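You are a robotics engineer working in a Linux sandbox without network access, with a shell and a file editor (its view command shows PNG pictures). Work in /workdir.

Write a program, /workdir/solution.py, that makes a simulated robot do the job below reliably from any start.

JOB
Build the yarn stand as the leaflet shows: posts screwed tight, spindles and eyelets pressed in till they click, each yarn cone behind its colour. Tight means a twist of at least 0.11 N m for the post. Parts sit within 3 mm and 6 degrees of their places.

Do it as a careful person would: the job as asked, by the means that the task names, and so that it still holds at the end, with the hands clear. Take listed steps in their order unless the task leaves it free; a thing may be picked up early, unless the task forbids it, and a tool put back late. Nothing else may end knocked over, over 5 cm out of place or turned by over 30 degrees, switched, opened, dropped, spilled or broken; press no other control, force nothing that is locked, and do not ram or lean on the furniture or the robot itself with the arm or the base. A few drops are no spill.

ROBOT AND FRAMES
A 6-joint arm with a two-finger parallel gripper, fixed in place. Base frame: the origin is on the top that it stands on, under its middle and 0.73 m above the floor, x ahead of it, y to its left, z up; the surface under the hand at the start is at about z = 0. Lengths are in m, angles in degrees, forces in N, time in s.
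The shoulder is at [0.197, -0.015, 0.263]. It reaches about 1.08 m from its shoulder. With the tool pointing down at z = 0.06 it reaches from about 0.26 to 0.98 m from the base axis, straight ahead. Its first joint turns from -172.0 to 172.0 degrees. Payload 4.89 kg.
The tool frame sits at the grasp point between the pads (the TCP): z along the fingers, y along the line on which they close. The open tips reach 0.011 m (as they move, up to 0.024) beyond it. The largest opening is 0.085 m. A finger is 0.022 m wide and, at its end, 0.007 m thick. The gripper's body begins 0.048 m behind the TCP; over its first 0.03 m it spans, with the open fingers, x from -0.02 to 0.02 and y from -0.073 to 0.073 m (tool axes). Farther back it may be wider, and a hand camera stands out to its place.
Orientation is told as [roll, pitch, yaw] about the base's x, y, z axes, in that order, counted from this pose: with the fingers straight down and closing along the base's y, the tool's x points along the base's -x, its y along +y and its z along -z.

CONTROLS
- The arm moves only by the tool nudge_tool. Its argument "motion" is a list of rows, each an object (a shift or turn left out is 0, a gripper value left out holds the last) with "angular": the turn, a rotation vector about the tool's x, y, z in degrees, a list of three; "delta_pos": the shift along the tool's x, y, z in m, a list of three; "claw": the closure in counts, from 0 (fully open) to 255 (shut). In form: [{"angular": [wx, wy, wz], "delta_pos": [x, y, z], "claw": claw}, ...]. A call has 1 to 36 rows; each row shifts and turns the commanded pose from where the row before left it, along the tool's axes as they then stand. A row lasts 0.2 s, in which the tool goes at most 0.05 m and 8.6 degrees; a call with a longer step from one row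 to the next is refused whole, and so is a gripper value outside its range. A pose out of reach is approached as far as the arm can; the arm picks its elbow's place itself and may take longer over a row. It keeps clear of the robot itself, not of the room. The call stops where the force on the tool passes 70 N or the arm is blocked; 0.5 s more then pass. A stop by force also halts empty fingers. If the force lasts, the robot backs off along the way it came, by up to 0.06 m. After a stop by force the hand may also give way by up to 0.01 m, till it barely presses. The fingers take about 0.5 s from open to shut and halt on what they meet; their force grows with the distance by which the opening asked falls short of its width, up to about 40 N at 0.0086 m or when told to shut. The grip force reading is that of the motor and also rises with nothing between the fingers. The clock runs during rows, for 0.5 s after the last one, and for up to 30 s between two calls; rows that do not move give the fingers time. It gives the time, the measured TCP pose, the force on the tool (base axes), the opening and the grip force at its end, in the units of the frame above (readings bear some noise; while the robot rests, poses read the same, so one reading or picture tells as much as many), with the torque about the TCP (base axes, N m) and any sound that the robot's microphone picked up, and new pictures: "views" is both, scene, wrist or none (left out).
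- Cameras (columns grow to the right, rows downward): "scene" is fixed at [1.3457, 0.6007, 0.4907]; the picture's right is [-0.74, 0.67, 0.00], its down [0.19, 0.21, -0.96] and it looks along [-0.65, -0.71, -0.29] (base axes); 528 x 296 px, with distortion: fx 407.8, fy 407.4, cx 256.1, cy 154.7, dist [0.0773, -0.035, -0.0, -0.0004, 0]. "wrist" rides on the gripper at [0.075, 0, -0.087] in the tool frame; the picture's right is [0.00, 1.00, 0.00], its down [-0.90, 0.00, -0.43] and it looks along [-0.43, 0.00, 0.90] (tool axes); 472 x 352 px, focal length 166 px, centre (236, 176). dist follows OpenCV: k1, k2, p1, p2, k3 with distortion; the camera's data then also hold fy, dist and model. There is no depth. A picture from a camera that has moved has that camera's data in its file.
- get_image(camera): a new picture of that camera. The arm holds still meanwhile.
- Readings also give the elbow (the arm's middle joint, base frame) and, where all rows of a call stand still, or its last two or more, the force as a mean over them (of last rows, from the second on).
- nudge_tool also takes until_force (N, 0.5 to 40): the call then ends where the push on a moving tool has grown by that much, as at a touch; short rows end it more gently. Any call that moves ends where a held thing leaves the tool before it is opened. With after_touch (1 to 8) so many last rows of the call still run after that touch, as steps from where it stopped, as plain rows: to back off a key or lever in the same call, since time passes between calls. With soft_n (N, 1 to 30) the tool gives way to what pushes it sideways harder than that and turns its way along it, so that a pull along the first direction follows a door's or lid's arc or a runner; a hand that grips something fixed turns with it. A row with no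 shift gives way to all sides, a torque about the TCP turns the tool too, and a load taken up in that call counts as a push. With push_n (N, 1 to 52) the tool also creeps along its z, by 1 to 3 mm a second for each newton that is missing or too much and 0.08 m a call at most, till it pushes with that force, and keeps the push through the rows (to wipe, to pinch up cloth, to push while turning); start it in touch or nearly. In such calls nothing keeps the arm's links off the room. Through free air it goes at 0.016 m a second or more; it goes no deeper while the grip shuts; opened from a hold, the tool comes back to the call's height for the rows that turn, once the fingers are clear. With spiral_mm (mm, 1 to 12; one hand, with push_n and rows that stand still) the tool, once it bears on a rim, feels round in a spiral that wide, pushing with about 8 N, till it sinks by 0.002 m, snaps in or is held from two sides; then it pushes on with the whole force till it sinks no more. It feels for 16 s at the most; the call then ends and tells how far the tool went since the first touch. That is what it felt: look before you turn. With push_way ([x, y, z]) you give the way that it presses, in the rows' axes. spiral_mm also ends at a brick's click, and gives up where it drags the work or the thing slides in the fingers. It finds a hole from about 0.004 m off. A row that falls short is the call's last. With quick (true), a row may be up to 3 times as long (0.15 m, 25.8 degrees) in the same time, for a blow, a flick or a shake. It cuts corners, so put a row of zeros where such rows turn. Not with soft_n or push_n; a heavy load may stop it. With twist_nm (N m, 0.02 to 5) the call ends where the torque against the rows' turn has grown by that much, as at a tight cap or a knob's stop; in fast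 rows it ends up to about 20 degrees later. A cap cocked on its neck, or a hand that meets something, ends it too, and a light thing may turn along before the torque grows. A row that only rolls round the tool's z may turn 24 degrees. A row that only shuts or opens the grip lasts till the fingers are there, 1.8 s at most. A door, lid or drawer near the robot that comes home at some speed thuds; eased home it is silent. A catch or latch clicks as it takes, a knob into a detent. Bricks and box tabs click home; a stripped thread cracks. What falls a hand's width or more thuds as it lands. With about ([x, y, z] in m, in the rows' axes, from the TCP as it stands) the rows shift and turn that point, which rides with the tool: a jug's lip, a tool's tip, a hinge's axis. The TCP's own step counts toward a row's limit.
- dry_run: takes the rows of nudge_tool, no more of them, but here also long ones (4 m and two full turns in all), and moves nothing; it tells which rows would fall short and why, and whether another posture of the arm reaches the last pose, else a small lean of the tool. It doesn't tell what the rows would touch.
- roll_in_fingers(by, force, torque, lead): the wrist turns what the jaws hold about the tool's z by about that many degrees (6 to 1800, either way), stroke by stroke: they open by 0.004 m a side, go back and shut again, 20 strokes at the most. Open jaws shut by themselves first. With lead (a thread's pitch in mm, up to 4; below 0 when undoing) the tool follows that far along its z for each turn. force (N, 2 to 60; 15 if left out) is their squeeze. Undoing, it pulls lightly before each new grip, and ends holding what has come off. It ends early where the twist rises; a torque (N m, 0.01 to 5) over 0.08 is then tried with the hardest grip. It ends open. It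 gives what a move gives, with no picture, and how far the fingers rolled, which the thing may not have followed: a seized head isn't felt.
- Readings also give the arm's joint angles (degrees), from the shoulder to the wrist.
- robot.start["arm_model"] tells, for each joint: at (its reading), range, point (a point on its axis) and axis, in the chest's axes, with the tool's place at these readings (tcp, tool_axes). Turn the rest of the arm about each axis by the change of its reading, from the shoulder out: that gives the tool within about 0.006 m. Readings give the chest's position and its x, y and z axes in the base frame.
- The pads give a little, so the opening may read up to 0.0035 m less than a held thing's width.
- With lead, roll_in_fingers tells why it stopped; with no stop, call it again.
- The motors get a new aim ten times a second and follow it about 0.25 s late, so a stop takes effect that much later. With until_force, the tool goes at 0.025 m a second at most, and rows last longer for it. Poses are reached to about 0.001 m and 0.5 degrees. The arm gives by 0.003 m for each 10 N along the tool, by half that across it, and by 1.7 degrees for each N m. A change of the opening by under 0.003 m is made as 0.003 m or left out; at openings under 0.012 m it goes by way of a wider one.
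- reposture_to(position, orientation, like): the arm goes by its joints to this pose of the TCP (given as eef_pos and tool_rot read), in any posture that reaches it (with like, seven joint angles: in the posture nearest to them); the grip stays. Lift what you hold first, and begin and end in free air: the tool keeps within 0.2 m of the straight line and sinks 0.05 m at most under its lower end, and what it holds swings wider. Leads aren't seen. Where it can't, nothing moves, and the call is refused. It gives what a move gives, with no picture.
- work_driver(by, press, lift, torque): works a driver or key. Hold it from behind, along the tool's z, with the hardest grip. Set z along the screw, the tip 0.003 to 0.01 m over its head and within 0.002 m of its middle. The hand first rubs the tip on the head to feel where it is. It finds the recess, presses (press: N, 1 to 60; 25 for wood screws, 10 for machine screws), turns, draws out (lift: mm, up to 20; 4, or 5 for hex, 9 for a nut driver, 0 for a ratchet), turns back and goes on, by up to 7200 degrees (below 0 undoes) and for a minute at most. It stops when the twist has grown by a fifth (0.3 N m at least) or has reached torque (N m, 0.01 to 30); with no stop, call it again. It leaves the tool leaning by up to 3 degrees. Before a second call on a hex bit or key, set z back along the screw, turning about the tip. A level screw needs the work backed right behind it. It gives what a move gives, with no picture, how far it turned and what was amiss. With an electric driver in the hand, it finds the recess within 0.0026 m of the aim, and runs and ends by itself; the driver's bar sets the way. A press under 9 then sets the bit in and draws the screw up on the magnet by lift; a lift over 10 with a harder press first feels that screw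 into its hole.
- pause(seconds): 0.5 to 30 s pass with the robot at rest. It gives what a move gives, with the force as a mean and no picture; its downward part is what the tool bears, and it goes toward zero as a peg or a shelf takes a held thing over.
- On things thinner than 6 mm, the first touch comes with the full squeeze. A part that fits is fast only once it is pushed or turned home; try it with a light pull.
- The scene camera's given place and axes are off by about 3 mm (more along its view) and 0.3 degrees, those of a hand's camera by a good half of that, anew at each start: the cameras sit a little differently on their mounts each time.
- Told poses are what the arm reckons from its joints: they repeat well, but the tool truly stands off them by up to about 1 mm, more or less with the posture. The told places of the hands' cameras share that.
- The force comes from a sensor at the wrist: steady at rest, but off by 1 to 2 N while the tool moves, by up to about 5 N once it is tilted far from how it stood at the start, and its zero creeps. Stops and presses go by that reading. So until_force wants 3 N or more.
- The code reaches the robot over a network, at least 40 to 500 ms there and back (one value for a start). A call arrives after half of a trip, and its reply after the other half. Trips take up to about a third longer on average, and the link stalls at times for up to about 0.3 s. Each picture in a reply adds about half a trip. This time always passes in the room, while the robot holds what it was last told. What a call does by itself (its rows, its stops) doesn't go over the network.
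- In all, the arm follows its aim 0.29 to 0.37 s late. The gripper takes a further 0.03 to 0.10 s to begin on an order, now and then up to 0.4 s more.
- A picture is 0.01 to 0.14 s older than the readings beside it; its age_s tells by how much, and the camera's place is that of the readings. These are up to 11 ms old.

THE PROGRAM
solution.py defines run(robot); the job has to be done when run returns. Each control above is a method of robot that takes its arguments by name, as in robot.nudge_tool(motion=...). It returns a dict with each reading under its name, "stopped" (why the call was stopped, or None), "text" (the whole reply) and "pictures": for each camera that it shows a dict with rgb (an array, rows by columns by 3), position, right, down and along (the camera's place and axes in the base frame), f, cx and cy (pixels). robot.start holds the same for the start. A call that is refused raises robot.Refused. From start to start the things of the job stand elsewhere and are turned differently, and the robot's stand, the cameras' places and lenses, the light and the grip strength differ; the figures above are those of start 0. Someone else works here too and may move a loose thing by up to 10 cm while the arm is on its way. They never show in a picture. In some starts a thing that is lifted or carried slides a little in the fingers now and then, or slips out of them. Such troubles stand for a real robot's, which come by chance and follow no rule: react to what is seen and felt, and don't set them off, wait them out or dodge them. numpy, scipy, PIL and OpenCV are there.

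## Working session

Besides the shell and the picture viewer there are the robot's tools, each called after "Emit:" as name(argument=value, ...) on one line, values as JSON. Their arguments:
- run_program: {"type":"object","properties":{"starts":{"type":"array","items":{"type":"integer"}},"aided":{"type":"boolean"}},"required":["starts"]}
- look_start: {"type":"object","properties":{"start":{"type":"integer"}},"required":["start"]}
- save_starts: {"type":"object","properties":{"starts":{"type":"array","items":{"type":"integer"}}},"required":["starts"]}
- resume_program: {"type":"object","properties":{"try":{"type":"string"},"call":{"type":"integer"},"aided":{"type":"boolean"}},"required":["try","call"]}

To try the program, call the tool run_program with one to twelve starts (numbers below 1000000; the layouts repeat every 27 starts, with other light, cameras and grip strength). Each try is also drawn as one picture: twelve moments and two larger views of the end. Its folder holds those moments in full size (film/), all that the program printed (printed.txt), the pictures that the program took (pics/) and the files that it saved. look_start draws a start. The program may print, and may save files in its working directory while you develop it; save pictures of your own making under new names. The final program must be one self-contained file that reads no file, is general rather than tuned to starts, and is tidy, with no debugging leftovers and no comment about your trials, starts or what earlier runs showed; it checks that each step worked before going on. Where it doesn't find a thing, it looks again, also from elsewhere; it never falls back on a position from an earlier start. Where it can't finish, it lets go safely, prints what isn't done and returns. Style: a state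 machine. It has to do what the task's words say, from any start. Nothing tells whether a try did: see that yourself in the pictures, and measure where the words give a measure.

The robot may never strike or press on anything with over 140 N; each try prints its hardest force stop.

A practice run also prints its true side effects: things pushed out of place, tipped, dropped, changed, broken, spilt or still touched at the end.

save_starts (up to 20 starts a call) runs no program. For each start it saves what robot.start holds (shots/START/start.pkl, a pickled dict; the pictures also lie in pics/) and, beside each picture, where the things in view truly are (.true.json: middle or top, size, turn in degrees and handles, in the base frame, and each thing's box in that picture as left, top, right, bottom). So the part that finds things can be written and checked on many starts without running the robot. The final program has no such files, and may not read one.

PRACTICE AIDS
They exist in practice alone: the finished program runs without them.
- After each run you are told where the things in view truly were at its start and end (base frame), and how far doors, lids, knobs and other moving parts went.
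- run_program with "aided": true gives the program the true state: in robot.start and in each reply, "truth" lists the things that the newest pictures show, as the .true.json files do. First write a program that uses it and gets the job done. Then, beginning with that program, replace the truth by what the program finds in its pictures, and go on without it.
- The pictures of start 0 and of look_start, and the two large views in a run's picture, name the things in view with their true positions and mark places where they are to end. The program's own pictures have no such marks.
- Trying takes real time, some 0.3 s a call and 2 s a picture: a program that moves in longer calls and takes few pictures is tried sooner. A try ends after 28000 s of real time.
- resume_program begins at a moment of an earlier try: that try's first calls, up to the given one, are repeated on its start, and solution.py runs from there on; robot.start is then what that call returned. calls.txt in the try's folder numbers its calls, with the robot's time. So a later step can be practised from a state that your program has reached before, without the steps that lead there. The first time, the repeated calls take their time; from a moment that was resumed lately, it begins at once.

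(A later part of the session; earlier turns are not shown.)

```bash
cd /workdir; cat dev/src/f_plan.py
```

```text
# ---------------------------------------------------------------- keeping clear

TRAVEL_FLOOR = 0.125        # nothing that travels hangs lower, so it clears all but the posts
ROOMY = 0.04                # more room than this is no better
FREE = 0.032                # room enough to travel at speed
CLOSEST = 0.003             # less room than this is too little

# The robot's own plate, mast and column.
ROBOT = [(Box(low, high), Pose()) for low, high in (
    ((-0.14, -0.21, 0.06), (0.148, 0.135, 0.10)), ((-0.12, -0.20, 0.1), (-0.06, -0.14, 1.3)),
    ((-0.005, -0.065, 0.1), (0.125, 0.065, 0.33)))]
# The rest is told in the kit's frame: on the table, under the middle of the base as it is laid out.
WALL, WINDOW = Box((-2, -1, -1), (2, -0.348, 2)), Box((-2, -1, 0.21), (2, -0.308, 2))
LEAFLET, LEAFLET_PLACE = Box((-0.218, -0.15, 0), (0.208, 0, 0.305)), Pose((0, -0.160, 0), turn(X, 29.5))
TABLE, MAT = Box((-2, -2, -1), (2, 2, 0)), Box((-0.37, -0.152, -1), (0.37, 0.166, MAT_TOP))
TABLE_FRONT = 0.41
RACKS = [Box((u - 0.013, 0.022, -1), (u + 0.013, 0.121, RACK_TOP)) for u in (-0.245, -0.305)] + [
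    Box((0.067, -0.121, -1), (0.163, -0.095, RACK_TOP)), Box((0.209, 0.102, -1), (0.362, 0.132, 0.019))]
OPEN_FINGERS = np.concatenate([lattice(*box, 0.03) for box in finger_boxes(FULL_OPENING)])


@dataclass
class Obstacles:
    points: np.ndarray      # all over the parts
    room: list              # shapes and poses of the wall, the window and the leaflet
    ground: list            # shapes and poses of what parts rest on
    barred: list            # tool poses at which the arm has met something


class Load:
    """What moves with the tool: the hand at some opening, and a part at its place in the hand."""

    def __init__(self, opening, shape=None, grip=None):
        fingers = finger_boxes(opening)
        self.lows, self.highs = np.array(fingers + BODY_BOXES).transpose(1, 0, 2)
        self.tips = np.concatenate([lattice(*box) for box in fingers[:4]])
        self.bulk = np.concatenate([lattice(*box, 0.025) for box in fingers[4:] + BODY_BOXES])
        self.shape, self.grip = shape, grip
        self.front = self.tips if shape is None else np.concatenate([self.tips, grip(shape.skin)])

    def lowest(self, tool):
        return min(tool(self.front)[:, 2].min(), tool(self.bulk)[:, 2].min())

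    def clearance(self, tool, obstacles):
        """The least room round the arm, the hand and the part; the fingertips may be at the ground."""
        balls, radii = link_balls(tool)
        bulk = np.concatenate([balls[:28], tool(self.bulk)])
        sizes = np.r_[radii[:28], np.zeros(len(self.bulk))]
        local = tool.local(obstacles.points)
        near = local[(np.abs(local[:, 0] - 0.02) < 0.12) & (np.abs(local[:, 1]) < 0.115) & (local[:, 2] < 0.065)]
        gaps = [ROOMY,
                box_distance(near[:, None], self.lows, self.highs).min(initial=ROOMY),
                (cdist(obstacles.points, balls[:18]) - radii[:18]).min(initial=ROOMY),
                (nearest(bulk, ROBOT + obstacles.room + obstacles.ground[:2]) - sizes).min(),
                nearest(tool(self.front), ROBOT + obstacles.room).min(),
                (nearest(balls[28:], obstacles.room + obstacles.ground[:1]) - radii[28:]).min()]
        # The arm swerves if its fingers come too near to it as they open, so they always need that room.
        fingers = tool(OPEN_FINGERS)
        gaps += [3 * ((cdist(fingers, balls[18:]) - radii[18:]).min() - 0.026),
                 3 * (nearest(fingers, ROBOT).min() - 0.009)]
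        if self.shape is not None:
            part = tool @ self.grip
            gaps += [self.shape.distance(part.local(obstacles.points)).min(initial=ROOMY),
                     (self.shape.distance(part.local(balls[6:])) - radii[6:]).min()]
        return min(gaps + [distance_between(pose, tool) - 0.015 for pose in obstacles.barred])


SIDESTEPS = [(i, j, k) for i in (-1, 0, 1) for j in (-1, 0, 1) for k in (0, 1) if i or j or k]


def way_out(tool, load, obstacles, step=0.02):
    """The shortest and roomiest steps from a pose to a place where the load may travel freely."""
    @lru_cache(maxsize=None)
    def room_at(node):
        pose = tool.shifted(step * np.array(node))
        return load.clearance(pose, obstacles) if overreach(pose) <= overreach(tool) else -1

    least, lowest = min(room_at((0, 0, 0)) - 0.002, 0.012), load.lowest(tool)
    queue, done = [(0, 0, [(0, 0, 0)])], set()
    while queue and len(done) < 400:
        _, cost, way = heapq.heappop(queue)
        here = way[-1]
        if room_at(here) > FREE and lowest + step * here[2] > TRAVEL_FLOOR:
            return [tool.shifted(step * np.array(node)) for node in way]
        if here in done:
            continue
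        done.add(here)
        for sidestep in SIDESTEPS:
            node = tuple(a + b for a, b in zip(here, sidestep))
            if node not in done and room_at(node) > least:
                lack = max(FREE - room_at(node), 0)
                further = cost + step * np.linalg.norm(sidestep) + 20 * lack ** 2 + 0.3 * lack
                left = max(TRAVEL_FLOOR - lowest - step * node[2], 0) + lack
                heapq.heappush(queue, (further + 1.5 * left, further, way + [node]))
    return [tool]


def way_across(a, b, load, obstacles):
    """Waypoints from one free pose to another, over or round whatever is in between."""
    def tightest(waypoints):
        poses = [pose for p, q in zip(waypoints, waypoints[1:]) for pose in between(p, q, 0.015, 6)]
        return min(((load.clearance(pose, obstacles), pose) for pose in poses), key=lambda t: t[0])

    options = []
    for height in (0, 0.17, 0.215, 0.26, 0.31):
        left, right = (within_reach(p.shifted(max(height - load.lowest(p), 0) * Z)) for p in (a, b))
        way = [a, left, right, b]
        room, pose = tightest(way)
        if room < FREE - 0.005 and height > 0.2:
            way.insert(2, way_out(pose, load, obstacles)[-1])
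            room = tightest(way)[0]
        options.append((room, way))
        if room > FREE - 0.005:
            break
    return max(options, key=lambda option: option[0])


def plan_route(start, goal, load, obstacles):
    """Poses, one for each row, from the start to the goal; None if there is no safe way."""
    at_start, at_goal = load.clearance(start, obstacles), load.clearance(goal, obstacles)
    if at_goal < -0.003:
        print('   goal in collision %.3f' % at_goal)  # DBG
        return None
    least = min(at_start - 0.002, at_goal - 0.002, 0.012)
    if distance_between(start, goal) < 0.045:
        direct = between(start, goal, 0.02)
        if min(load.clearance(pose, obstacles) for pose in direct) > least:
            return direct
    out, into = way_out(start, load, obstacles), way_out(goal, load, obstacles)[::-1]
    room, waypoints = way_across(out[-1], into[0], load, obstacles)
    route = straightened(out)[1:]
    for a, b in zip(waypoints, waypoints[1:]):
        if distance_between(a, b) > 0.001:
            route += route[-1:] + between(a, b)
    print('   route %d+%d rows of %d, room %.3f ends %.3f' % (len(out), len(into), len(route), room, least))  # DBG
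    return route + straightened(into) if room > least else None


def straightened(steps):
    """The same way in fewer rows: two like steps become one, though not near its ends."""
    kept, skipped = steps[:1], True
    for before, here, after in zip(steps, steps[1:], steps[2:-1]):
        skipped = not skipped and np.allclose(before.p + after.p, 2 * here.p) and \
            np.linalg.norm(after.p - before.p) < 0.045
        kept += [] if skipped else [here]
    return kept + steps[max(len(steps) - 2, 1):]


# ---------------------------------------------------------------- how each part is handled

@dataclass(frozen=True)
class Handling:
    tips: float         # height of the fingertips in the part's own frame when it is taken standing
    width: float        # the opening when it is held so
    squeeze: float      # how much less than its width is asked for
    seat: float         # height of its origin over the base's top when it is built in
    entry: float        # height over the seat at which it would land on the rim
    inside: float       # height over the seat below which it has surely entered
    pinches: tuple      # heights in its own frame at which it may be taken when it has fallen
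    lying: float        # the angle of its axis to the upright when it lies on its side
    standing: tuple     # the angles from which it comes to stand when it is let go


HANDLING = {
    POST: Handling(0.115, 0.020, 1, -0.009, 0.009, 0.0070, (0.085, 0.11, 0.06), 90, ()),
    SPINDLE: Handling(0.048, 0.012, 1, -0.012, 0.012, 0.0085, (0.055, 0.07, 0.04), 90, ()),
    HOLDER: Handling(0.018, 0.023, 0.008, 0, 0.082, 0.070, (0.026, 0.008), 112, (0, 15, 30)),
    CONE: Handling(0.0545, 0.0405, 0.0055, 0.0085, 0.0735, 0.060, (0.055, 0.045), 96.5, (0, 10)),
    BAR: Handling(-0.0115, 0.030, 1, 0.154, 0.018, 0.006, (), 0, ()),
    EYELET: Handling(0.0106, 0.022, 1, 0.1452, 0.0088, 0.0066, (0.016, 0.013), 90, (0, 6)),
}
BAR_HOLDS = [(along, higher) for along in (0, 0.02, -0.02, 0.05, -0.05) for higher in (0, 0.003)]
HOPELESS = -0.05            # the merit of a pose that is not worth trying
STEEPEST = 64               # the tool's greatest lean


@dataclass
class Grasp:
    part: Pose          # the part, its y along the line on which the fingers close
    tool: Pose          # in the part's frame
    width: float        # the opening when it is held
    opening: float      # on the way in
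    value: float = 0.0

    @property
    def pose(self):
        return self.part @ self.tool

    @property
    def can_stand(self):
        """Tells whether the part can be brought upright in this grasp."""
        return angle(self.tool.axis, -Z) < STEEPEST

    @property
    def pinch(self):
        """The height in the part's frame about which it would swing in the fingers."""
        return self.tool((0, 0, tip_reach(self.width) - 0.008))[2]


def spins(shape):
    """The turns about its own axis that leave a part as it was."""
    return [Pose(R=turn(Z, a)) for a in range(0, 360, 180 if shape is BAR else 10)]


def room_for(tool, load, obstacles):
    """The least room round a tool pose and along its way back."""
    room = load.clearance(tool, obstacles)
    if room > 0:
        room = min(room, *(load.clearance(tool.shifted(d), obstacles) for d in (0.02 * Z, -0.06 * tool.axis)))
    return room


def merit(tool, load, obstacles, roll):
    """How good a tool pose is, mainly as the room that it has."""
    if not (reachable(tool) and reachable(tool.shifted(0.02 * Z)) and angle(tool.axis, -Z) < STEEPEST):
        return -1.0
    room, (_, last, span) = room_for(tool, load, obstacles), posture(tool)
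    return (min(room, 0.02) + 0.1 * room + 10 * min(room - CLOSEST, 0)
            - 0.2 * max(span - 0.785, 0) - 1.5e-5 * abs(last - roll))


def backed_off(tool, opening, shape, part, gap):
    """The tool drawn back along its axis till the fingertips are that far from a part."""
    points = tool.local(part(shape.skin))
    depth = points[np.abs(points[:, 0]) < 0.03 + gap, 2].min(initial=tip_reach(opening))
    return tool.shifted(-(tip_reach(opening) + gap - depth) * tool.axis)


def standing_holds(shape):
    """Costs, tool poses in the part's frame and widths of the ways to hold a part that stands."""
    how = HANDLING[shape]
    for tilt in [0] + [size * sign for size in (7, 14, 18, 21, 22, 24, 28, 35) for sign in (1, -1)]:
        R = turn(Y, tilt) @ DOWN
        for along, higher in BAR_HOLDS if shape is BAR else BAR_HOLDS[:1]:
            touch = np.array([0, 0, tip_reach(how.width)])
            tips = np.array([along, 0, how.tips + higher])
            if shape in (BAR, EYELET):
                # So low a part is taken near the lower corner of the pads.
                touch[0] = np.clip(-tilt / 2500, -0.007, 0.007)
                tips[2] += (0.011 - abs(touch[0])) * abs(R[2, 0])
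            yield 0.0003 * abs(tilt) + 0.06 * abs(along) + higher, Pose(tips - R @ touch, R), how.width


def fallen_holds(shape):
    """The same for a part that has fallen. The less the tool is tilted to it, the sooner it stands."""
    pad = lattice((-0.011, 0, -0.06), (0.011, 0, 0), 0.001)
    for rank, pinch in enumerate(HANDLING[shape].pinches):
        for tilt in np.outer(np.arange(38, min(HANDLING[shape].lying + STEEPEST - 2, 160), 8), (1, -1)).ravel():
            R = turn(Y, tilt) @ DOWN
            tips = Pose(pinch * Z + 0.008 * R[:, 2], R)
            x, _, h = tips(pad).T
            radii = shape.radius_at(h) * (h > 0) * (h < shape.height)
            widest = np.argmax(radii ** 2 - x ** 2)
            if abs(x[widest]) < 0.002 and (abs(tilt) > 80 or h.min() > 0.002):
                width = 2 * radii[widest]
                cost = 0.0001 * (abs(tilt) - 38) + 0.016 * (abs(tilt) > STEEPEST) + 0.001 * rank
                yield cost, tips @ Pose(-tip_reach(width) * Z), width


def plan_grasp(thing, obstacles, roll):
    """The best way to take a part; None if there is none."""
    holds = (fallen_holds if has_fallen(thing.pose) else standing_holds)(thing.shape)
    poses = [(0, thing.pose @ spin) for spin in spins(thing.shape)]
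    if has_fallen(thing.pose) and angle(thing.pose.axis, Z) < 150:
        level = unit(np.cross(thing.pose.axis, Z))
        level = Pose(thing.pose.p, np.array([np.cross(level, thing.pose.axis), level, thing.pose.axis]).T)
        poses = [(abs(slant), level @ Pose(R=turn(Z, half + slant)))
                 for half in (0, 180) for slant in (0, 14, -14, 28, -28)]
    options = sorted(((cost + 0.009 - spare, tool, width, width + 2 * spare + 0.002)
                      for cost, tool, width in holds for spare in (0.009, 0.0045, 0.0025)), key=lambda o: o[0])
    grasps = []
    for cost, tool, width, opening in options:
        if sum(g.value > 0.018 - cost for g in grasps) >= 2:
            break
        load, shut = Load(opening), Load(width)
        for slant, pose in poses:
            grasp = Grasp(pose, tool, width, opening)
            tips = np.concatenate([grasp.pose(load.tips), grasp.pose(shut.tips)])
            gaps = np.minimum(nearest(tips, obstacles.ground), tips[:, 2] - ground_height(tips, obstacles.ground))
            sunk = max(0.0014 - gaps.min(), 0)
            grasp.tool = tool.shifted(sunk * pose.R[2])
            eye, middle = grasp.pose(CAMERA_MOUNT.p), pose(grasp.pinch * Z[None])
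            deep = middle[0, 2] - tips[:, 2].min() - sunk * (1 + abs(pose.axis[2]))
            seen = not any(shape.blocks(place.local(middle), place.local(eye))[0]
                           for shape, place in ROBOT + obstacles.room)
            if deep > 0.0035 and seen and (sunk < 0.002 or not slant):
                grasp.value = merit(grasp.pose, load, obstacles, roll) - cost - 0.0004 * slant
                grasps.append(grasp)
    return max((g for g in grasps if g.value > HOPELESS), key=lambda g: g.value, default=None)


def shoving_ways(thing, obstacles):
    """Level shifts along which a part could slide into the open, each with its worth, the best first."""
    skin, kit = thing.pose(thing.shape.skin), obstacles.ground[0][1]

    def room(shift):
        return min(thing.shape.distance(thing.pose.local(obstacles.points - shift)).min(),
                   nearest(skin + shift, ROBOT + obstacles.room).min(), ROOMY)

    ways, along = [], unit(thing.pose.R[:, 0] * [1, 1, 0]) if thing.shape is BAR else X
    for heading, length in product(range(0, 360, 90 if thing.shape is BAR else 15), (0.025, 0.04, 0.07)):
        shift = turn(Z, heading) @ (length * along)
        steps = np.outer([0.25, 0.5, 0.75, 1], shift)
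        climb = (ground_height(skin + steps[:, None], obstacles.ground) - skin[:, 2]).max()
        if climb < 0.004 and min(map(room, steps)) > min(room(0) - 0.002, 0.003):
            end = thing.middle + shift
            ways.append((room(shift) - 0.3 * max(np.linalg.norm((end - SHOULDER)[:2]) - 0.75, 0)
                         - 0.2 * MAT.distance(kit.local(end) * [1, 1, 0]), shift))
    return sorted(ways, key=lambda way: -way[0])


def shoves_by(shift, thing, obstacles, roll):
    """Merits, poses of the shut fingers beside a part, and their strokes, that push it by that shift."""
    skin, load = thing.pose(thing.shape.skin), Load(0)
    with_part = replace(obstacles, points=np.concatenate([obstacles.points, skin]))
    outward = np.degrees(np.arctan2(*(thing.middle - SHOULDER)[1::-1]))
    leans = [(0, 0), (0, 40), (0, 55)] + [(heading, 25) for heading in range(0, 360, 60)]
    axes = [turn(Z, outward + heading) @ turn(Y, -lean) @ -Z for heading, lean in leans]
    lowest = skin[:, 2].max() - 0.009 if thing.shape is BAR and has_fallen(thing.pose) else 0
    way, heading = unit(shift), np.degrees(np.arctan2(shift[1], shift[0]))
    side = np.cross(Z, way)
    for aside in (0, 0.07, -0.07, 0.14, -0.14, 0.178, -0.178) if thing.shape is BAR else (0,):
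        start = thing.middle + aside * side
        lane = skin[np.abs((skin - start) @ side) < 0.016]
        if not len(lane):
            continue
        start += way * (((lane - start) @ way).min() - 0.016)
        trodden = start + np.outer([0, 0.6, 1.2], shift)[:, None] + circle(0, 0.014, 8)[0]
        start[2] = max(ground_height(trodden, obstacles.ground).max() + 0.003, lane[:, 2].min(), lowest)
        overhang = lane[:, 2].max() - start[2]
        for axis, yaw in product(axes, range(0, 360, 90)) if overhang > 0.004 else ():
            # Fingers that lean back over the part start farther off.
            run_up = 0.6 * overhang * max(axis @ way / axis[2], 0)
            stroke = shift + (0.006 + 0.6 * run_up) * way
            tips = start - run_up * way + 0.011 * np.hypot(*axis[:2]) * Z
            tool = pointing(tips - tip_reach(0) * axis, heading + yaw, axis)
            value = merit(tool, load, with_part, roll)
            if value > -0.01:
                value = min(value, *(merit(tool.shifted(t * stroke), load, obstacles, roll) for t in (0.5, 1)))
            if value > -0.01:
                yield value - 0.05 * abs(aside) - 0.02 * (1 + axis[2]), tool, stroke


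def plan_shove(thing, obstacles, roll, look_ahead=True):
    """The worth, tool pose and stroke of the best shove of a part into the open; or None.

    The bar may need two: one along the side of the base, and one that swings its end out.
    """
    options = []
    for worth, shift in shoving_ways(thing, obstacles):
        shove = max(shoves_by(shift, thing, obstacles, roll), key=lambda shove: shove[0], default=None)
        if shove:
            then = look_ahead and thing.shape is BAR and plan_shove(
                replace(thing, pose=thing.pose.shifted(shift)), obstacles, roll, False)
            options.append((max(worth + shove[0], then[0] - 0.008 if then else -1), *shove[1:]))
        if len(options) > 5:
            break
    return max(options, key=lambda option: option[0], default=None)


def plan_placing(seat, shape, grip, opening, obstacles, roll):
    """The turn of a held part about its seat's axis that leaves the hand most room, or None."""
    load, entry = Load(opening), HANDLING[shape].entry

    def value(spin):
        tool = seat @ spin @ grip.inverse()
        above = tool.shifted((entry + 0.02) * Z)
        return (merit(tool, load, obstacles, roll) - (not reachable(above))
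                + min(load.clearance(above, obstacles) - 0.02, 0))

    best = max(spins(shape), key=value)
    print('   placing value %.4f' % value(best))  # DBG
    return best if value(best) > HOPELESS else None


def plan_touching(point, opening, obstacles, roll):
    """The best tool pose with the fingertips on a point."""
    load, tips = Load(opening), Pose(-tip_reach(opening) * Z)
    options = [Pose(point, turn(Z, yaw) @ DOWN) @ tips for yaw in range(0, 360, 10)]
    return max(options, key=lambda tool: merit(tool, load, obstacles, roll))


def free_spots(near, obstacles):
    """Level places in the middle of the kit's space with room round them, the best first."""
    kit = obstacles.ground[0][1]
    spots = kit(lattice((-0.36, -0.13, 0), (0.36, 0.26, 0), 0.015)[::2])
    spots[:, 2] = ground_height(spots, obstacles.ground)
    level = np.all([np.abs(ground_height(spots + side, obstacles.ground) - spots[:, 2]) < 0.001
                    for side in circle(0, 0.034, 8)[0]], axis=0) & (spots[:, 2] < MAT_TOP + 0.001)
    room = np.minimum(cdist(spots[:, :2], obstacles.points[:, :2]).min(axis=1),
                      nearest(spots + 0.08 * Z, ROBOT + obstacles.room) - 0.04)
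    reach = np.linalg.norm((spots - SHOULDER)[:, :2], axis=1)
    worth = (np.minimum(room, 0.11) - 0.1 * np.linalg.norm((spots - near)[:, :2], axis=1)
             - 0.3 * np.maximum(np.abs(reach - 0.55) - 0.12, 0))
    chosen = []
    for i in np.argsort(-worth):
        if level[i] and room[i] > 0.045 and all(np.linalg.norm(spots[i] - spot) > 0.1 for spot in chosen):
            chosen.append(spots[i])
    return chosen


def plan_setting_down(thing, grip, opening, obstacles, roll):
    """A pose on a free spot in which a held part comes to stand, or else to lie handily; or None."""
    shape, how = thing.shape, HANDLING[thing.shape]
    load, holding = Load(opening), Load(how.width)
    spots = free_spots(thing.pose.p, obstacles)
    spots = [s for s in spots if s[2] > MAT_TOP / 2][:2] + [s for s in spots if s[2] < MAT_TOP / 2][:2]
    pale = shape is EYELET or thing.colour == 'white'       # hard to see on the bare table
    anew = Pose(shape.middle, turn(Y, -54) @ DOWN)
    options = []
    for spot, heading, size, sign in product(spots, range(0, 360, 20), how.standing + (how.lying,), (1, -1)):
        pose = resting(shape, turn(Z, heading) @ turn(Y, sign * size), spot)
        gap = max(spot[2] + 0.0008 - holding.lowest(pose @ grip.inverse()), 0)
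        pose = pose.shifted(gap * Z)
        tool = pose @ grip.inverse()
        worth = merit(tool, load, obstacles, roll) if gap < 0.009 else HOPELESS
        if size == how.lying and worth > HOPELESS:
            next_tool = pose @ Pose(R=turn(Z, 90 - 90 * sign)) @ anew
            worth = min(worth, max(merit(next_tool @ Pose(R=turn(Z, a)), load, obstacles, roll) for a in (0, 180)))
        worth -= 0.0003 * size + 0.0001 * angle(tool.axis, -Z) + 2 * gap
        options.append((worth - 0.025 * (pale and spot[2] < MAT_TOP / 2), pose))
    worth, pose = max(options, key=lambda option: option[0], default=(HOPELESS, None))
    print('   set down worth %.4f' % worth)  # DBG
    return pose if worth > HOPELESS else None


def turning_over():
    """Tool poses, in the frame of the lying bar, that turn it over on the spot, holding it by one end.

    The first lot raise it till it hangs. The second lay it down on its other face: with its foot on the
    table it then pivots between the fingers. The foot always trails the hand, so it never digs in.
    """
    end, overshoot, length = 0.163, 0.12, 0.348
    pivot = Pose((0.005, 0, 0.006 - tip_reach(HANDLING[BAR].width)))

    def tool(along, height, tilt):
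        return Pose((along, 0, height - BAR.height), turn(Y, tilt) @ DOWN) @ pivot

    raising = [tool(end + overshoot * np.sin(a) ** 2, length * np.sin(a) + 0.01 * np.cos(a) + 0.002 * (a > 0),
                    40 - np.degrees(a)) for a in np.radians(np.arange(0, 91, 5))]
    laying = [tool(end + overshoot - (2 * end + overshoot) * np.sin(a), length * np.cos(a),
                   min(np.degrees(a) - 50, 0)) for a in np.radians(np.arange(4, 85, 4))]
    return raising, laying


RAISING, LAYING = turning_over()


def on_table(bar):
    """The nearest pose in which the bar lies flat on the bare table."""
    return Pose((*bar.p[:2], BAR.height), swing(bar.axis, Z) @ bar.R)


def plan_laying_out(grip, opening, obstacles, roll):
    """Where on the bare table the held bar has room to be turned over; or None.

    Gives its pose as it is held, and the same with its x towards the end by which it is to be raised.
    """
    kit, load, options = obstacles.ground[0][1], Load(opening), []
    lane = lattice((-0.2, -0.025, 0), (0.305, 0.025, 0), 0.025)
    path = [RAISING[0].shifted(0.04 * (X + Z))] + RAISING[::3] + LAYING[2::3]
    for u, v, heading in product(np.arange(-0.3, 0.31, 0.05), np.arange(0.2, 0.36, 0.03), range(0, 360, 9)):
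        pose = kit @ Pose((u, v, BAR.height), turn(Z, heading))
        if kit.local(pose(lane))[:, 1].max() > TABLE_FRONT or ground_height(pose(lane), obstacles.ground).max() > 0.002:
            continue
        _, rolls, spans = np.array([posture(pose @ tool) for tool in path]).T
        spare = min(LONGEST_SPAN - spans.max(), spans.min() - SHORTEST_SPAN, 0.002 * (ROLL_LIMIT - abs(rolls).max()))
        if spare > 0 and abs(np.diff(rolls)).max() < 90:
            room = min(cdist(pose(lane), obstacles.points).min(), nearest(pose(lane), ROBOT).min(),
                       *(load.clearance(pose @ tool, obstacles) for tool in path))
            options += [(room + 0.2 * min(spare, 0.1) + merit(held @ grip.inverse(), load, obstacles, roll), held, pose)
                        for held in (pose @ spin for spin in spins(BAR)) if room > 0.01]
    worth, *poses = max(options, key=lambda option: option[0], default=(HOPELESS,))
    print('   lay out worth %.4f of %d' % (worth, len(options)))  # DBG
    return poses if worth > HOPELESS else None
```

```bash
cd /workdir; sed -n 1,360p dev/src/h_job.py
```

```text
# ---------------------------------------------------------------- the job

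ATTEMPTS = 14               # for each step
TIGHT = 0.16                # N m; safely over the 0.11 that a post needs
HARDEST_PRESS = 52
CLICKING = (SPINDLE, EYELET)
# Where to try for a hole, from its measured middle.
PROBES = [np.zeros(3)] * 2 + [turn(Z, start + a) @ (radius * X)
                              for radius, start in ((0.0011, 0), (0.0019, 30), (0.0022, 0), (0.0032, 30))
                              for a in (0, 180, 60, 240, 120, 300)]


class State(Enum):
    SURVEY = auto()
    NEXT_STEP = auto()
    FIND = auto()
    SHOVE = auto()
    TAKE = auto()
    SET_DOWN = auto()
    LAY_OUT = auto()
    TURN_OVER = auto()
    CARRY = auto()
    INSERT = auto()
    SCREW = auto()
    PRESS = auto()
    LOWER = auto()
    CHECK = auto()
    TAMP = auto()
    RETRY = auto()
    FINISH = auto()
    DONE = auto()


AFTER_ERROR = {State.SURVEY: State.FINISH, State.RETRY: State.FINISH, State.FINISH: State.DONE}


class Trouble(Exception):
    """A step went wrong, and has to be begun again."""


@dataclass(eq=False)
class Step:
    shape: object
    place: float                # along the base
    colour: str = ''
    attempts: int = 0
    fastened: bool = False
    thing: Thing = None         # the part, once it has been seen at its place

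    def __str__(self):
        where = f'{self.place * 1000:+.0f} mm from the middle of the base'
        return f'{self.colour} {self.shape.name} at {where}'.strip()

    @property
    def seat(self):
        return Pose((self.place, 0, HANDLING[self.shape].seat))


class Job:
    def __init__(self, robot):
        self.arm = Arm(robot)
        self.bench = Bench(self.arm)
        self.steps = None           # what is left to do
        self.thing = None           # the part that the first of them is about
        self.grasp = None           # how it is taken
        self.push = None            # or else how it is shoved
        self.grip = None            # its pose in the tool's frame while it is held, as last measured
        self.first_grip = None      # the same as it was taken, or after it last slid
        self.held_opening = 0
        self.spin = Pose()          # its turn about its own axis at its seat
        self.lost = None            # where it was when it got lost
        self.trouble, self.doubts = '', []

    def run(self):
        state = State.SURVEY
        while state is not State.DONE:
            print(f'{self.arm.time:6.1f} {state.name}', self.step if state is State.FIND else '')  # DBG
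            try:
                state = debug_state(self, state)  # DBG
                state = getattr(self, state.name.lower())()
            except Trouble as trouble:
                print('   TROUBLE', trouble)  # DBG
                self.trouble = str(trouble)
                state = State.RETRY
            except (self.arm.robot.Refused, ValueError, IndexError, cv2.error) as error:
                print('   ERROR', __import__('traceback').format_exc())  # DBG
                self.trouble = f'a move or a measurement failed ({error})'
                state = AFTER_ERROR.get(state, State.RETRY)
            save_notes(self)  # DBG

    @property
    def step(self):
        return self.steps[0]

    @property
    def how(self):
        return HANDLING[self.step.shape]

    # -------------------------------------------------- finding and taking a part

    def survey(self):
        if not any(self.bench.survey() for _ in range(3)):
            self.trouble = 'the base and its colour labels were not found'
            return State.FINISH
        outer_first = sorted(CONE_PLACES, key=lambda u: -abs(u))
        self.steps = [Step(POST, u) for u in POST_PLACES]
        self.steps += [Step(shape, u) for shape in (SPINDLE, HOLDER) for u in outer_first]
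        # The cones come up twice: they are looked over before the bar shuts them in.
        self.steps += 2 * [Step(CONE, u, colour) for u, colour in zip(CONE_PLACES, self.bench.labels)]
        self.steps += [Step(BAR, 0)] + [Step(EYELET, u) for u in CONE_PLACES]
        self.steps = debug_steps(self)  # DBG
        return State.NEXT_STEP

    def next_step(self):
        if not self.steps:
            return State.FINISH
        self.thing, self.step.thing = self.step.thing, None
        if self.thing is None:
            return State.FIND
        self.thing.pose, self.thing.built_in = self.bench.pose_of(self.thing), False
        self.bench.look_at(self.thing.middle, 0.17)
        return State.CHECK

    def find(self):
        """Picks a part for this step and measures it from close above."""
        step, lost, self.lost = self.step, self.lost is not None, None
        for thing in self.bench.prospects(step.shape, step.colour, self.thing, lost):
            if self.hemmed_in(thing):
                if self.postpone():
                    return State.NEXT_STEP
                self.thing, self.push = thing, plan_shove(thing, self.bench.obstacles(thing), self.arm.roll)
                if self.push:
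                    return State.SHOVE
            if self.close_in(thing):
                self.thing = thing
                return State.TAKE
        if self.postpone():
            return State.NEXT_STEP
        step.attempts += 3
        raise Trouble(f'no {step.colour or "loose"} {step.shape.name} was found within reach')

    def hemmed_in(self, thing):
        """Tells whether a part that is in no rack lacks room for the hand, or is too far off."""
        if thing.quality < LIKELY or self.bench.is_racked(thing):
            return False
        if thing.misses > 1 or not self.choose_grasp(thing, 0.025):
            return True
        room = room_for(self.grasp.pose, Load(self.grasp.opening), self.bench.obstacles(thing))
        return room < (0.004 if thing.shape is EYELET else 0.001)

    def postpone(self):
        """Puts a cone off till after the other loose ones, which may be in its way. Tells whether it could."""
        others = {step for step in self.steps if step.shape is CONE and step.thing is None} - {self.step}
        if self.step.shape is not CONE or not others or self.step.attempts > 3:
            return False
        self.step.attempts += 1
        self.steps.insert(max(map(self.steps.index, others)), self.steps.pop(0))
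        return True

    def shove(self):
        """Pushes a part that can't be taken where it is into the open, to be found anew."""
        arm, (_, tool, shift) = self.arm, self.push
        back = -0.04 * tool.axis
        print('   shove', tool.p, tool.axis, shift)  # DBG
        if self.bench.travel(tool.shifted(back), Load(0), 0):
            if arm.feel(-back, 5) and distance_between(arm.pose, tool) > 0.005:
                self.bench.barred.append(tool)
            else:
                arm.feel(shift, 6)
            print('   shoved', (arm.pose.p - tool.p) * 1000, arm.force)  # DBG
            arm.move(within_reach(arm.aim.shifted(back - 0.004 * unit(shift))), stride=0.015)
        self.lost = self.thing.middle
        raise Trouble(f'the {self.thing.shape.name} is hemmed in')

    def hover(self, thing, gap):
        """The pose on the way into the grasp with the fingertips that far from the part."""
        grasp = self.grasp
        return within_reach(backed_off(grasp.pose, grasp.opening, thing.shape, grasp.part, gap))

    def choose_grasp(self, thing, gap):
        """Plans how to take a part. Tells whether there is a way that the arm can follow."""
        obstacles = self.bench.obstacles(thing)
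        for _ in range(10):
            grasp = plan_grasp(thing, obstacles, self.arm.roll)
            if grasp is None:
                break
            self.grasp = grasp
            print('   grasp value %.4f tilt %.0f op %.3f roll %.0f span %.3f' % (grasp.value, angle(grasp.pose.axis, -Z), grasp.opening, *posture(grasp.pose)[1:]))  # DBG
            if self.bench.can_travel(self.hover(thing, gap), grasp.pose, Load(grasp.opening)):
                return True
            obstacles.barred.append(grasp.pose)
        return False

    def close_in(self, thing):
        """Brings the open hand over a part, following it if it has moved. Tells whether it is there."""
        arm, bench = self.arm, self.bench
        gap = 0.2 if thing.shape is BAR else 0.025
        for _ in range(7):
            if not self.choose_grasp(thing, gap):
                return False
            if not bench.travel(self.hover(thing, gap), Load(self.grasp.opening), self.grasp.opening):
                continue
            view, before = arm.look(), thing.pose
            if not bench.refit(thing, view):
                if not bench.look_again(thing, view):
                    bench.things.remove(thing)
                    return False
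            elif gap < 0.1 and np.linalg.norm(thing.pose.p - before.p) < 0.006 \
                    and angle(thing.pose.axis, before.axis) < 8:
                self.follow_part(thing)
                return True
            else:
                gap = 0.025
        return False

    def follow_part(self, thing):
        """Keeps the grasp as it is, at the part's newly measured pose."""
        old, new = self.grasp.part, thing.pose
        if thing.shape is BAR:
            new = min((new @ spin for spin in spins(BAR)), key=lambda pose: angle(pose.R[:, 0], old.R[:, 0]))
        else:
            new = Pose(new.p, swing(old.axis, new.axis) @ old.R)
        self.grasp.part = thing.pose = new

    def seize(self):
        """Puts the fingers round the part and closes them."""
        arm, bench, thing, grasp = self.arm, self.bench, self.thing, self.grasp
        if not arm.move(self.hover(thing, 0.006), stride=0.005, until_force=7) \
                or arm.feel(grasp.pose.p - arm.aim.p, 7):
            clear = arm.pose.shifted((tip_reach(grasp.width) - tip_reach(grasp.opening) + 0.001) * Z)
            if np.linalg.norm(clear.p - grasp.pose.p) > np.clip(0.16 * thing.shape.height, 0.0035, 0.006):
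                bench.barred.append(arm.pose)
                thing.misses += 1
                raise Trouble('the fingers met something on their way down')
            arm.move(clear)
        for _ in range(2):
            if bench.refit(thing, arm.look()):
                self.follow_part(thing)
            miss = (arm.pose.p - grasp.pose.p) * [1, 1, 0]
            print('   grasp miss', (arm.pose.p - grasp.pose.p) * 1000)  # DBG
            if np.linalg.norm(miss) < 0.0012:
                break
            arm.move(arm.aim.shifted(-miss), until_force=7)
        arm.grip(max(grasp.width - self.how.squeeze, 0))
        arm.rest()
        if has_fallen(thing.pose) and arm.opening > self.how.squeeze:
            arm.grip(arm.opening - self.how.squeeze - 0.001)
            arm.rest()
        print('   gripped %.4f of %.4f %.1f' % (arm.opening, grasp.width, arm.squeeze), arm.force, arm.torque)  # DBG
        if abs(arm.opening - grasp.width) > max(0.0045, 0.17 * grasp.width):
            arm.grip(grasp.opening)
            arm.move(self.hover(thing, 0.025), stride=0.015)
            self.lost = thing.middle
            raise Trouble(f'the fingers did not close on the {thing.shape.name}')
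        self.grip = self.first_grip = centred(arm.pose.inverse() @ thing.pose, grasp.pinch)
        self.held_opening = arm.opening

    def take(self):
        """Takes the part and lifts it a little."""
        arm, thing = self.arm, self.thing
        self.seize()
        lift = min(max(RACK_TOP + 0.008 - thing.pose(thing.shape.skin)[:, 2].min(), 0.016), 0.022)
        arm.move(arm.aim.shifted(lift * Z), stride=0.008)
        self.require_hold()
        if thing.shape is BAR and self.step.attempts < ATTEMPTS - 4 and self.bench.is_upturned(thing):
            return State.LAY_OUT
        if has_fallen(thing.pose) and (self.how.standing or not self.grasp.can_stand):
            return State.SET_DOWN
        return State.CARRY

    # -------------------------------------------------- bringing it to its place

    def require_hold(self):
        if self.arm.lost_hold or self.arm.opening < self.held_opening - 0.0035:
            self.thing.pose, self.grip = self.arm.pose @ self.grip, None
            self.lost = self.thing.middle
            raise Trouble(f'the {self.thing.shape.name} slipped out of the fingers')

    def load(self):
        return Load(self.arm.opening, self.thing.shape, self.grip)

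    def bring(self, goal):
        """Travels to the goal with the part in the hand. Tells whether it got there."""
        arrived = self.bench.travel(within_reach(goal), self.load(), but=[self.thing])
        self.require_hold()
        return arrived

    def measure_grip(self):
        """Measures the part in the fingers. Gives the picture."""
        self.require_hold()
        view, thing = self.arm.look(), self.thing
        grip, quality, moved = fit_in_hand(view, thing.shape, self.first_grip, self.grasp.pinch)
        note(self.arm, 'hand', view, thing.shape, view.tool @ grip, quality, view.tool @ self.first_grip)  # DBG
        if quality > 0.3:
            self.grip = grip
        if quality > PLAUSIBLE and moved:
            self.first_grip = grip
        thing.pose = view.tool @ self.grip
        return view

    def put_down(self, pose):
        """Sets the held part down at a pose and lets go of it."""
        if self.bring((pose @ self.grip.inverse()).shifted(0.022 * Z)):
            self.measure_grip()
            self.arm.move((pose @ self.grip.inverse()).shifted(0.016 * Z), until_force=4)
            self.arm.feel(-0.024 * Z, 4, stride=0.002)
            self.require_hold()
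            self.let_go()

    def set_down(self):
        """Stands a fallen part up on a free spot, or lays it down first, to take it anew."""
        bench, thing = self.bench, self.thing
        obstacles = bench.obstacles(thing)
        for _ in range(6):
            pose = plan_setting_down(thing, self.grip, self.grasp.opening, obstacles, self.arm.roll)
            if pose is None:
                break
            tool = pose @ self.grip.inverse()
            if bench.can_travel(tool.shifted(0.022 * Z), tool, self.load(), [thing]):
                self.put_down(pose)
            if self.grip is None:
                if not bench.examine(thing):
                    self.lost = thing.middle
                    raise Trouble(f'the {thing.shape.name} did not stay where it was put')
                self.step.attempts += 1
                return State.FIND
            obstacles.barred.append(tool)
        raise Trouble(f'there is no room to stand the {thing.shape.name} up')

    def lay_out(self):
        """Lays the bar that is face down on the bare table, where it can be turned over."""
        bench, bar = self.bench, self.thing
        obstacles = bench.obstacles(bar)
        for _ in range(4):
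            plan = plan_laying_out(self.grip, self.grasp.opening, obstacles, self.arm.roll)
            if plan is None:
                break
            held, pose = plan
            if self.arm.can_follow([pose @ tool for tool in RAISING + LAYING]):
                self.put_down(held)
            if self.grip is None:
                self.grasp = Grasp(pose, RAISING[0], self.how.width, self.how.width + 0.02)
                self.follow_part(bar)
                return State.TURN_OVER
            obstacles.barred.append(pose @ RAISING[0])
        raise Trouble('there is no room to turn the guide bar over')

    def turn_over(self):
        """Raises the bar by one end till it hangs, and lays it down on its other face."""
        arm, bar, grasp = self.arm, self.thing, self.grasp
        if self.bench.refit(bar, arm.look()):
            self.follow_part(bar)
        grasp.part = on_table(grasp.part)
        if not self.bench.travel(self.hover(bar, 0.025), Load(grasp.opening), grasp.opening):
            raise Trouble('the end of the guide bar is out of reach')
        self.seize()
        grasp.part = on_table(arm.aim @ grasp.tool.inverse())
        arm.follow([grasp.part @ tool for tool in RAISING[1:]])
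```

```bash
cd /workdir; sed -n 361,700p dev/src/h_job.py
```

```text
        self.require_hold()
        print('   raised', arm.force, arm.torque, arm.opening, arm.look().number)  # DBG
        arm.feel(-0.012 * Z, 4, stride=0.002)
        frame = grasp.part.shifted((arm.aim.p - grasp.part(RAISING[-1].p)) * Z)
        print('   foot', (frame.p - grasp.part.p) * 1000, arm.force)  # DBG
        for first in range(0, len(LAYING), 3):
            arm.follow([frame @ tool for tool in LAYING[first:first + 3]])
            self.require_hold()
            print('   laying', arm.force, arm.torque, arm.opening)  # DBG
            frame = frame.shifted(GIVE * max(arm.force[2] - 6, 0) * Z)
        arm.feel(-0.045 * Z, 5, stride=0.003)
        print('   laid', arm.force, arm.torque, arm.opening, arm.pose.p * 1000, arm.look().number)  # DBG
        self.grip = arm.pose.inverse() @ grasp.part
        self.let_go()
        bar.shades = ()
        self.step.attempts += 1
        return State.FIND

    def look_while_holding(self):
        """Measures the part in the fingers and the place that it goes to, in one picture."""
        bench, view = self.bench, self.measure_grip()
        if not bench.refit_base(view):
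            bench.spot_base(view)
        if self.step.shape is EYELET:
            bench.refit_built_in(bench.bar(), view)

    def seat(self):
        """Where the part of this step belongs."""
        seat = self.bench.base @ self.step.seat
        if self.step.shape is EYELET:
            holes = self.bench.pose_of(self.bench.bar())([(u, 0, -EYELET_PIN) for u in CONE_PLACES])
            return Pose(min(holes, key=lambda hole: np.linalg.norm(hole - seat.p)), seat.R)
        return seat

    def tool_for(self, height, offset=0):
        """The tool's pose with the held part that high over its seat."""
        return (self.seat() @ self.spin @ self.grip.inverse()).shifted(height * Z + offset)

    def height(self):
        """How high the held part is over its seat."""
        return self.arm.pose(self.grip.p)[2] - self.seat().p[2]

    def obstacles_at_seat(self):
        """The obstacles other than this step's part and those that it sits on."""
        return self.bench.obstacles(self.thing, *(
            t for t in self.bench.things
            if t.built_in and t.shape is not BAR and abs(t.pose.p[0] - self.step.place) < 0.01))

    def carry(self):
        """Brings the part over its seat, turned so that the hand has room there."""
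        thing, refused = self.thing, []
        for _ in range(10):
            obstacles = self.obstacles_at_seat()
            obstacles.barred += refused
            spin = plan_placing(self.seat(), thing.shape, self.grip, self.grasp.opening, obstacles,
                                self.arm.roll)
            if spin is None:
                break
            self.spin = spin
            planned = self.tool_for(0)
            over = self.tool_for(max(self.how.entry + 0.035, 0.1))
            if not self.bench.can_travel(within_reach(over), planned, self.load(), [thing]):
                refused.append(planned)
            elif self.bring(over):
                self.look_while_holding()
                if distance_between(self.tool_for(0), planned) < 0.008:
                    return State.INSERT
        raise Trouble(f'the {thing.shape.name} could not be brought to its place')

    def line_up(self, offset):
        """Comes down to just over the rim, steering the part's foot by the measured pose."""
        arm, entry = self.arm, self.how.entry
        trim = np.zeros(3)
        for gap in (0.008, 0.0055, 0.0035):
            arm.move(self.tool_for(entry + gap, offset + trim), stride=0.01)
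            self.require_hold()
            miss = (self.seat().p + offset - arm.pose(self.grip.p)) * [1, 1, 0]
            print('   line up', miss[:2] * 1000, end='')  # DBG
            trim += np.clip(0.8 * miss, -0.001, 0.001)
        print()  # DBG

    def insert(self):
        """Sets the part into its hole or onto its pin, trying round about if it lands on the rim."""
        arm, how = self.arm, self.how
        arm.clicked = False
        for offset in PROBES:
            for _ in range(3):
                arm.move(self.tool_for(how.entry + 0.012), stride=0.02)
                before = self.tool_for(0)
                self.look_while_holding()
                if distance_between(self.tool_for(0), before) < 0.003:
                    break
            self.line_up(offset)
            for force in (4, 7):
                if self.height() > how.inside:
                    arm.feel(-(self.height() - how.inside + 0.007) * Z, force, stride=0.0015)
                    self.require_hold()
                    print('   probe', offset[:2] * 1000, 'height %.1f' % (self.height() * 1000), 'miss', (self.seat().p - arm.pose(self.grip.p))[:2] * 1000, arm.force)  # DBG
            if self.height() < how.inside:
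                shape = self.step.shape
                return State.SCREW if shape is POST else State.PRESS if shape in CLICKING else State.LOWER
            arm.move(arm.aim.shifted(0.006 * Z), stride=0.003)
        raise Trouble(f'the {self.thing.shape.name} does not go in')

    # -------------------------------------------------- fastening it

    def turn_post(self, degrees, rate, **options):
        """Turns the held post clockwise about its own axis, by rate degrees a row."""
        arm, count = self.arm, int(degrees / rate) + 1
        axis = Pose(arm.aim(self.grip.p) if rate < 8.6 else arm.aim.p)
        about = -Z if rate < 8.6 else arm.aim.axis
        poses = [axis @ Pose(R=turn(about, degrees * i / count)) @ axis.inverse() @ arm.aim
                 for i in range(1, count + 1)]
        before = arm.roll
        if arm.follow(poses, **options) and 'push_n' in options:
            arm.aim = arm.aim.shifted((arm.pose.p[2] - arm.aim.p[2] - GIVE * options['push_n']) * Z)
        print('   turned %.0f' % (arm.roll - before), 'z %.1f' % (self.height() * 1000), arm.force, arm.torque, (arm.stopped or '')[:40])  # DBG
        return arm.roll - before

    def regrip_post(self, foot):
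        """Opens, turns the hand upright and back as far as it goes, and takes the post again."""
        arm, how = self.arm, self.how
        self.grip = Pose((0, 0, how.tips + tip_reach(how.width)), DOWN)
        self.grasp = Grasp(Pose(foot), self.grip.inverse(), how.width, how.width + 0.02)
        centre = pointing(foot + self.grip.p[2] * Z, yaw_of(arm.aim))
        arm.grip(how.width + 0.012)
        poses = between(arm.aim, arm.aim.shifted(max(centre.p[2] - arm.aim.p[2], 0) * Z))
        poses += between(poses[-1], centre)
        back = ROLL_LIMIT - 3 + posture(centre)[1]
        count = int(back / 23) + 1
        poses += [centre @ Pose(R=turn(Z, -back * i / count)) for i in range(1, count + 1)]
        arm.follow(poses)
        arm.grip(0)
        arm.rest()
        self.held_opening = how.width
        self.require_hold()

    def screw(self):
        """Turns the post in, fast at first and slowly towards the end, till it resists enough."""
        arm, turned = self.arm, 0
        foot = self.seat().p if self.grip is None else arm.pose(self.grip.p)

        def foot_now():
            return np.r_[foot[:2], self.seat().p[2] + max(0.0037 - turned / 360 * 0.001, 0)]

        if self.grip is None or angle(arm.aim.axis, -Z) > 15:
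            self.regrip_post(foot_now())
        while turned < 2400 and not self.step.fastened:
            if ROLL_LIMIT - arm.roll < 60:
                self.regrip_post(foot_now())
            room = ROLL_LIMIT - 3 - arm.roll
            rate = 8 if turned == 0 else 22 if turned + 60 < 1280 else 6
            turned += max(self.turn_post(min(room, 35 * rate, 1280 - turned if rate == 22 else room), rate,
                                         push_n=4, twist_nm=0.1 if rate < 7 else 0.14), 10)
            self.require_hold()
            if arm.stopped:
                if ROLL_LIMIT - arm.roll < 45:
                    self.regrip_post(foot_now())
                self.step.fastened = self.tighten()
        print('   total turn %.0f' % turned)  # DBG
        return State.CHECK

    def tighten(self):
        """Turns on in small steps, reading the twist at rest. Tells whether the post is tight."""
        twists = []
        for _ in range(20):
            self.turn_post(2, 2.5)
            twists.append(self.arm.torque[2])
            if len(twists) >= 3 and (np.median(twists[-3:]) > TIGHT or min(twists[-2:]) > 1.3 * TIGHT):
                return True
            if len(twists) >= 6 and max(twists[-3:]) < 0.06:
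                break
        return False

    def push_home(self, hardest):
        """Pushes down harder and harder till something clicks or that force is reached; eases off."""
        arm = self.arm
        start, rest = arm.aim, arm.force[2]
        for depth in np.arange(0.004, 0.028, 0.0025):
            if arm.clicked or arm.stopped and depth > 0.005 or arm.force[2] - rest > hardest - 6:
                break
            arm.move(start.shifted(-depth * Z), stride=0.002)
            print('   press %.1f' % (depth * 1000), 'z %.1f' % ((arm.pose.p[2] - start.p[2]) * 1000), arm.force, arm.clicked)  # DBG
        arm.move(arm.aim.shifted(max(arm.force[2] - rest - 2, 0) * GIVE * Z), stride=0.004)

    def press(self):
        """Presses the held part in till it clicks."""
        if angle(self.arm.aim.axis, -Z) < 37:
            self.push_home(HARDEST_PRESS)
        self.step.fastened = self.arm.clicked
        return State.CHECK

    def lower(self):
        """Slides the part down its spindle or tenons till it sits."""
        arm = self.arm
        for force in (6, 9, 12, 12):
            if self.height() > 0.012:
                arm.feel(-(self.height() - 0.004) * Z, force)
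                self.require_hold()
            if self.height() <= 0.012:
                arm.feel(-(self.height() + 0.003) * Z, force, stride=0.002)
                self.require_hold()
            print('   lowered', 'height %.1f' % (self.height() * 1000), arm.force, arm.torque)  # DBG
            if self.height() < 0.002:
                break
        return State.CHECK

    def reach_top(self, opening):
        """Brings the fingertips just over the top of the part at its seat, or raises Trouble."""
        thing, tool = self.thing, None
        top = np.r_[self.seat().p[:2], thing.pose(thing.shape.skin)[:, 2].max()]
        for _ in range(3):
            tool = plan_touching(top, opening, self.obstacles_at_seat(), self.arm.roll)
            over = tool.shifted(max(top[2] + 0.012, self.seat().p[2] + self.how.entry + 0.012) * Z - top[2] * Z)
            if self.bench.travel(over, Load(opening), opening):
                return
        raise Trouble(f'the top of the {thing.shape.name} is out of reach')

    def tamp(self):
        """Presses a part that is not yet home with the fingertips."""
        arm, step = self.arm, self.step
        self.reach_top(0.015 if step.shape is HOLDER else 0)
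        over, arm.clicked = arm.aim, False
        arm.feel(-0.1 * Z, 5, stride=0.004)
        self.push_home(HARDEST_PRESS if step.shape in CLICKING else 16)
        arm.move(over.shifted(0.02 * Z), stride=0.02)
        if step.shape in CLICKING and not (step.fastened or arm.clicked) and step.attempts > 1:
            self.doubts.append(f'No click was heard from the {step}.')
        step.fastened = step.fastened or arm.clicked or step.attempts > 1
        arm.grip(0.05)
        return State.CHECK

    # -------------------------------------------------- checking, and what to do about trouble

    def let_go(self):
        """Opens the fingers and draws them back, clear of the part."""
        arm, thing, opening = self.arm, self.thing, self.grasp.opening
        thing.pose, self.grip = arm.pose @ self.grip, None
        arm.grip(opening)
        arm.move(within_reach(backed_off(arm.aim, opening, thing.shape, thing.pose, 0.025)), stride=0.015)

    def leave_part(self):
        """Lowers what the hand may still hold onto whatever is below, and lets go."""
        if self.grip is not None:
            self.arm.feel(-self.load().lowest(self.arm.aim) * Z, 4)
            self.let_go()

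    def check(self):
        """Lets go, and sees whether the part sits where it belongs."""
        arm, bench, thing, step = self.arm, self.bench, self.thing, self.step
        if self.grip is not None:
            self.let_go()
        views, home = [arm.look()], False
        for bearing in (None, 0, 180):
            if bearing is not None:
                heading = np.degrees(np.arctan2(bench.base.R[1, 1], bench.base.R[0, 1]))
                views.append(bench.look_at(thing.middle, 0.17, heading + bearing))
            bench.refit_base(views[-1])
            seat = self.seat() @ self.spin
            pose, quality = fit_on_seat(views, thing.shape, seat, self.how.entry, bench.parts(thing))
            note(self.arm, 'check', views[-1], thing.shape, pose, quality, seat)  # DBG
            home = quality > 0.36 and np.linalg.norm(pose.p - seat.p) < 0.0028
            if home:
                break
        if quality < 0.36:
            self.lost = thing.middle
            step.fastened = False
            raise Trouble(f'the {thing.shape.name} is not at its place')
        if home and (step.fastened or step.shape not in CLICKING + (POST,)):
            thing.pose, thing.built_in, step.thing = bench.base.inverse() @ seat, True, thing
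            self.steps.pop(0)
            return State.NEXT_STEP
        thing.pose, self.trouble = pose, f'the {thing.shape.name} does not go home'
        step.attempts += 1
        if step.attempts >= ATTEMPTS:
            return State.FINISH
        if step.shape is not POST:
            return State.TAMP
        step.fastened = False
        self.reach_top(0.04)
        return State.SCREW

    def retry(self):
        """Frees the hand after some trouble, and begins the step again."""
        arm, step, thing = self.arm, self.step, self.thing
        step.attempts += 1
        if self.grip is not None:
            arm.move(arm.aim.shifted(0.012 * Z), stride=0.004)
            for _ in range(3):
                if self.grip is not None:
                    self.put_down(self.grasp.part)
            self.leave_part()
        elif self.lost is None and thing in self.bench.things:
            arm.grip(self.grasp.opening)
            arm.move(within_reach(arm.aim.shifted(-0.04 * arm.aim.axis)), stride=0.015)
        if debug_skip(self): return State.NEXT_STEP  # DBG
        if step.attempts >= ATTEMPTS:
            return State.FINISH
        if self.lost is not None:
            if 'slipped' in self.trouble and np.linalg.norm((self.lost - self.seat().p)[:2]) < 0.015:
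                self.lost = None
                arm.grip(self.grasp.opening)
                arm.move(within_reach(backed_off(arm.aim, arm.opening, thing.shape, thing.pose, 0.025)))
                return State.CHECK
            self.bench.things.remove(thing)
        return State.FIND

    def finish(self):
        """Tells how far the job got, and moves the hand clear."""
        if self.steps == []:
            print('The yarn stand is built.')
        else:
            print(f'Stopped, because {self.trouble}. Not done:')
            for step in dict.fromkeys(s for s in self.steps if s.thing is None) if self.steps else ['everything']:
                print(f'  {step}')
        for doubt in self.doubts:
            print(doubt)
        self.leave_part()
        self.bench.look_from(pointing(self.arm.aim.p * [1, 1, 0] + 0.33 * Z, yaw_of(self.arm.aim)))
        return State.DONE


def run(robot):
    Job(robot).run()
```

```bash
cd /workdir; awk '{ if ($0 ~ /./) print }' runs/030_start31/calls.txt | grep -nE "" | sed -n 1,3p | cut -c1-300; grep -nE " (83[5-9]|84[0-6])\.[0-9]" runs/030_start31/calls.txt | cut -c1-330; echo; grep -nE " (138[4-9]|139[0-4])\.[0-9]" runs/030_start31/calls.txt | cut -c1-330
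```

```text
1:1 0.1 s dry_run
2:2 2.1 s nudge_tool
3:3 2.2 s get_image
589:589 836.4 s nudge_tool
590:590 836.6 s get_image
591:591 838.3 s nudge_tool
592:592 839.6 s nudge_tool
593:593 839.8 s get_image
594:594 841.0 s nudge_tool
595:595 842.2 s pause
596:596 844.2 s nudge_tool
597:597 845.5 s nudge_tool
598:598 845.8 s dry_run

933:933 1384.2 s nudge_tool
934:934 1384.3 s get_image
935:935 1386.0 s nudge_tool
936:936 1387.4 s nudge_tool
937:937 1387.5 s get_image
938:938 1388.8 s nudge_tool
939:939 1388.9 s get_image
940:940 1390.1 s nudge_tool
941:941 1391.6 s nudge_tool
942:942 1392.8 s pause
943:943 1394.1 s nudge_tool
944:944 1394.5 s dry_run
945:945 1394.7 s dry_run
```

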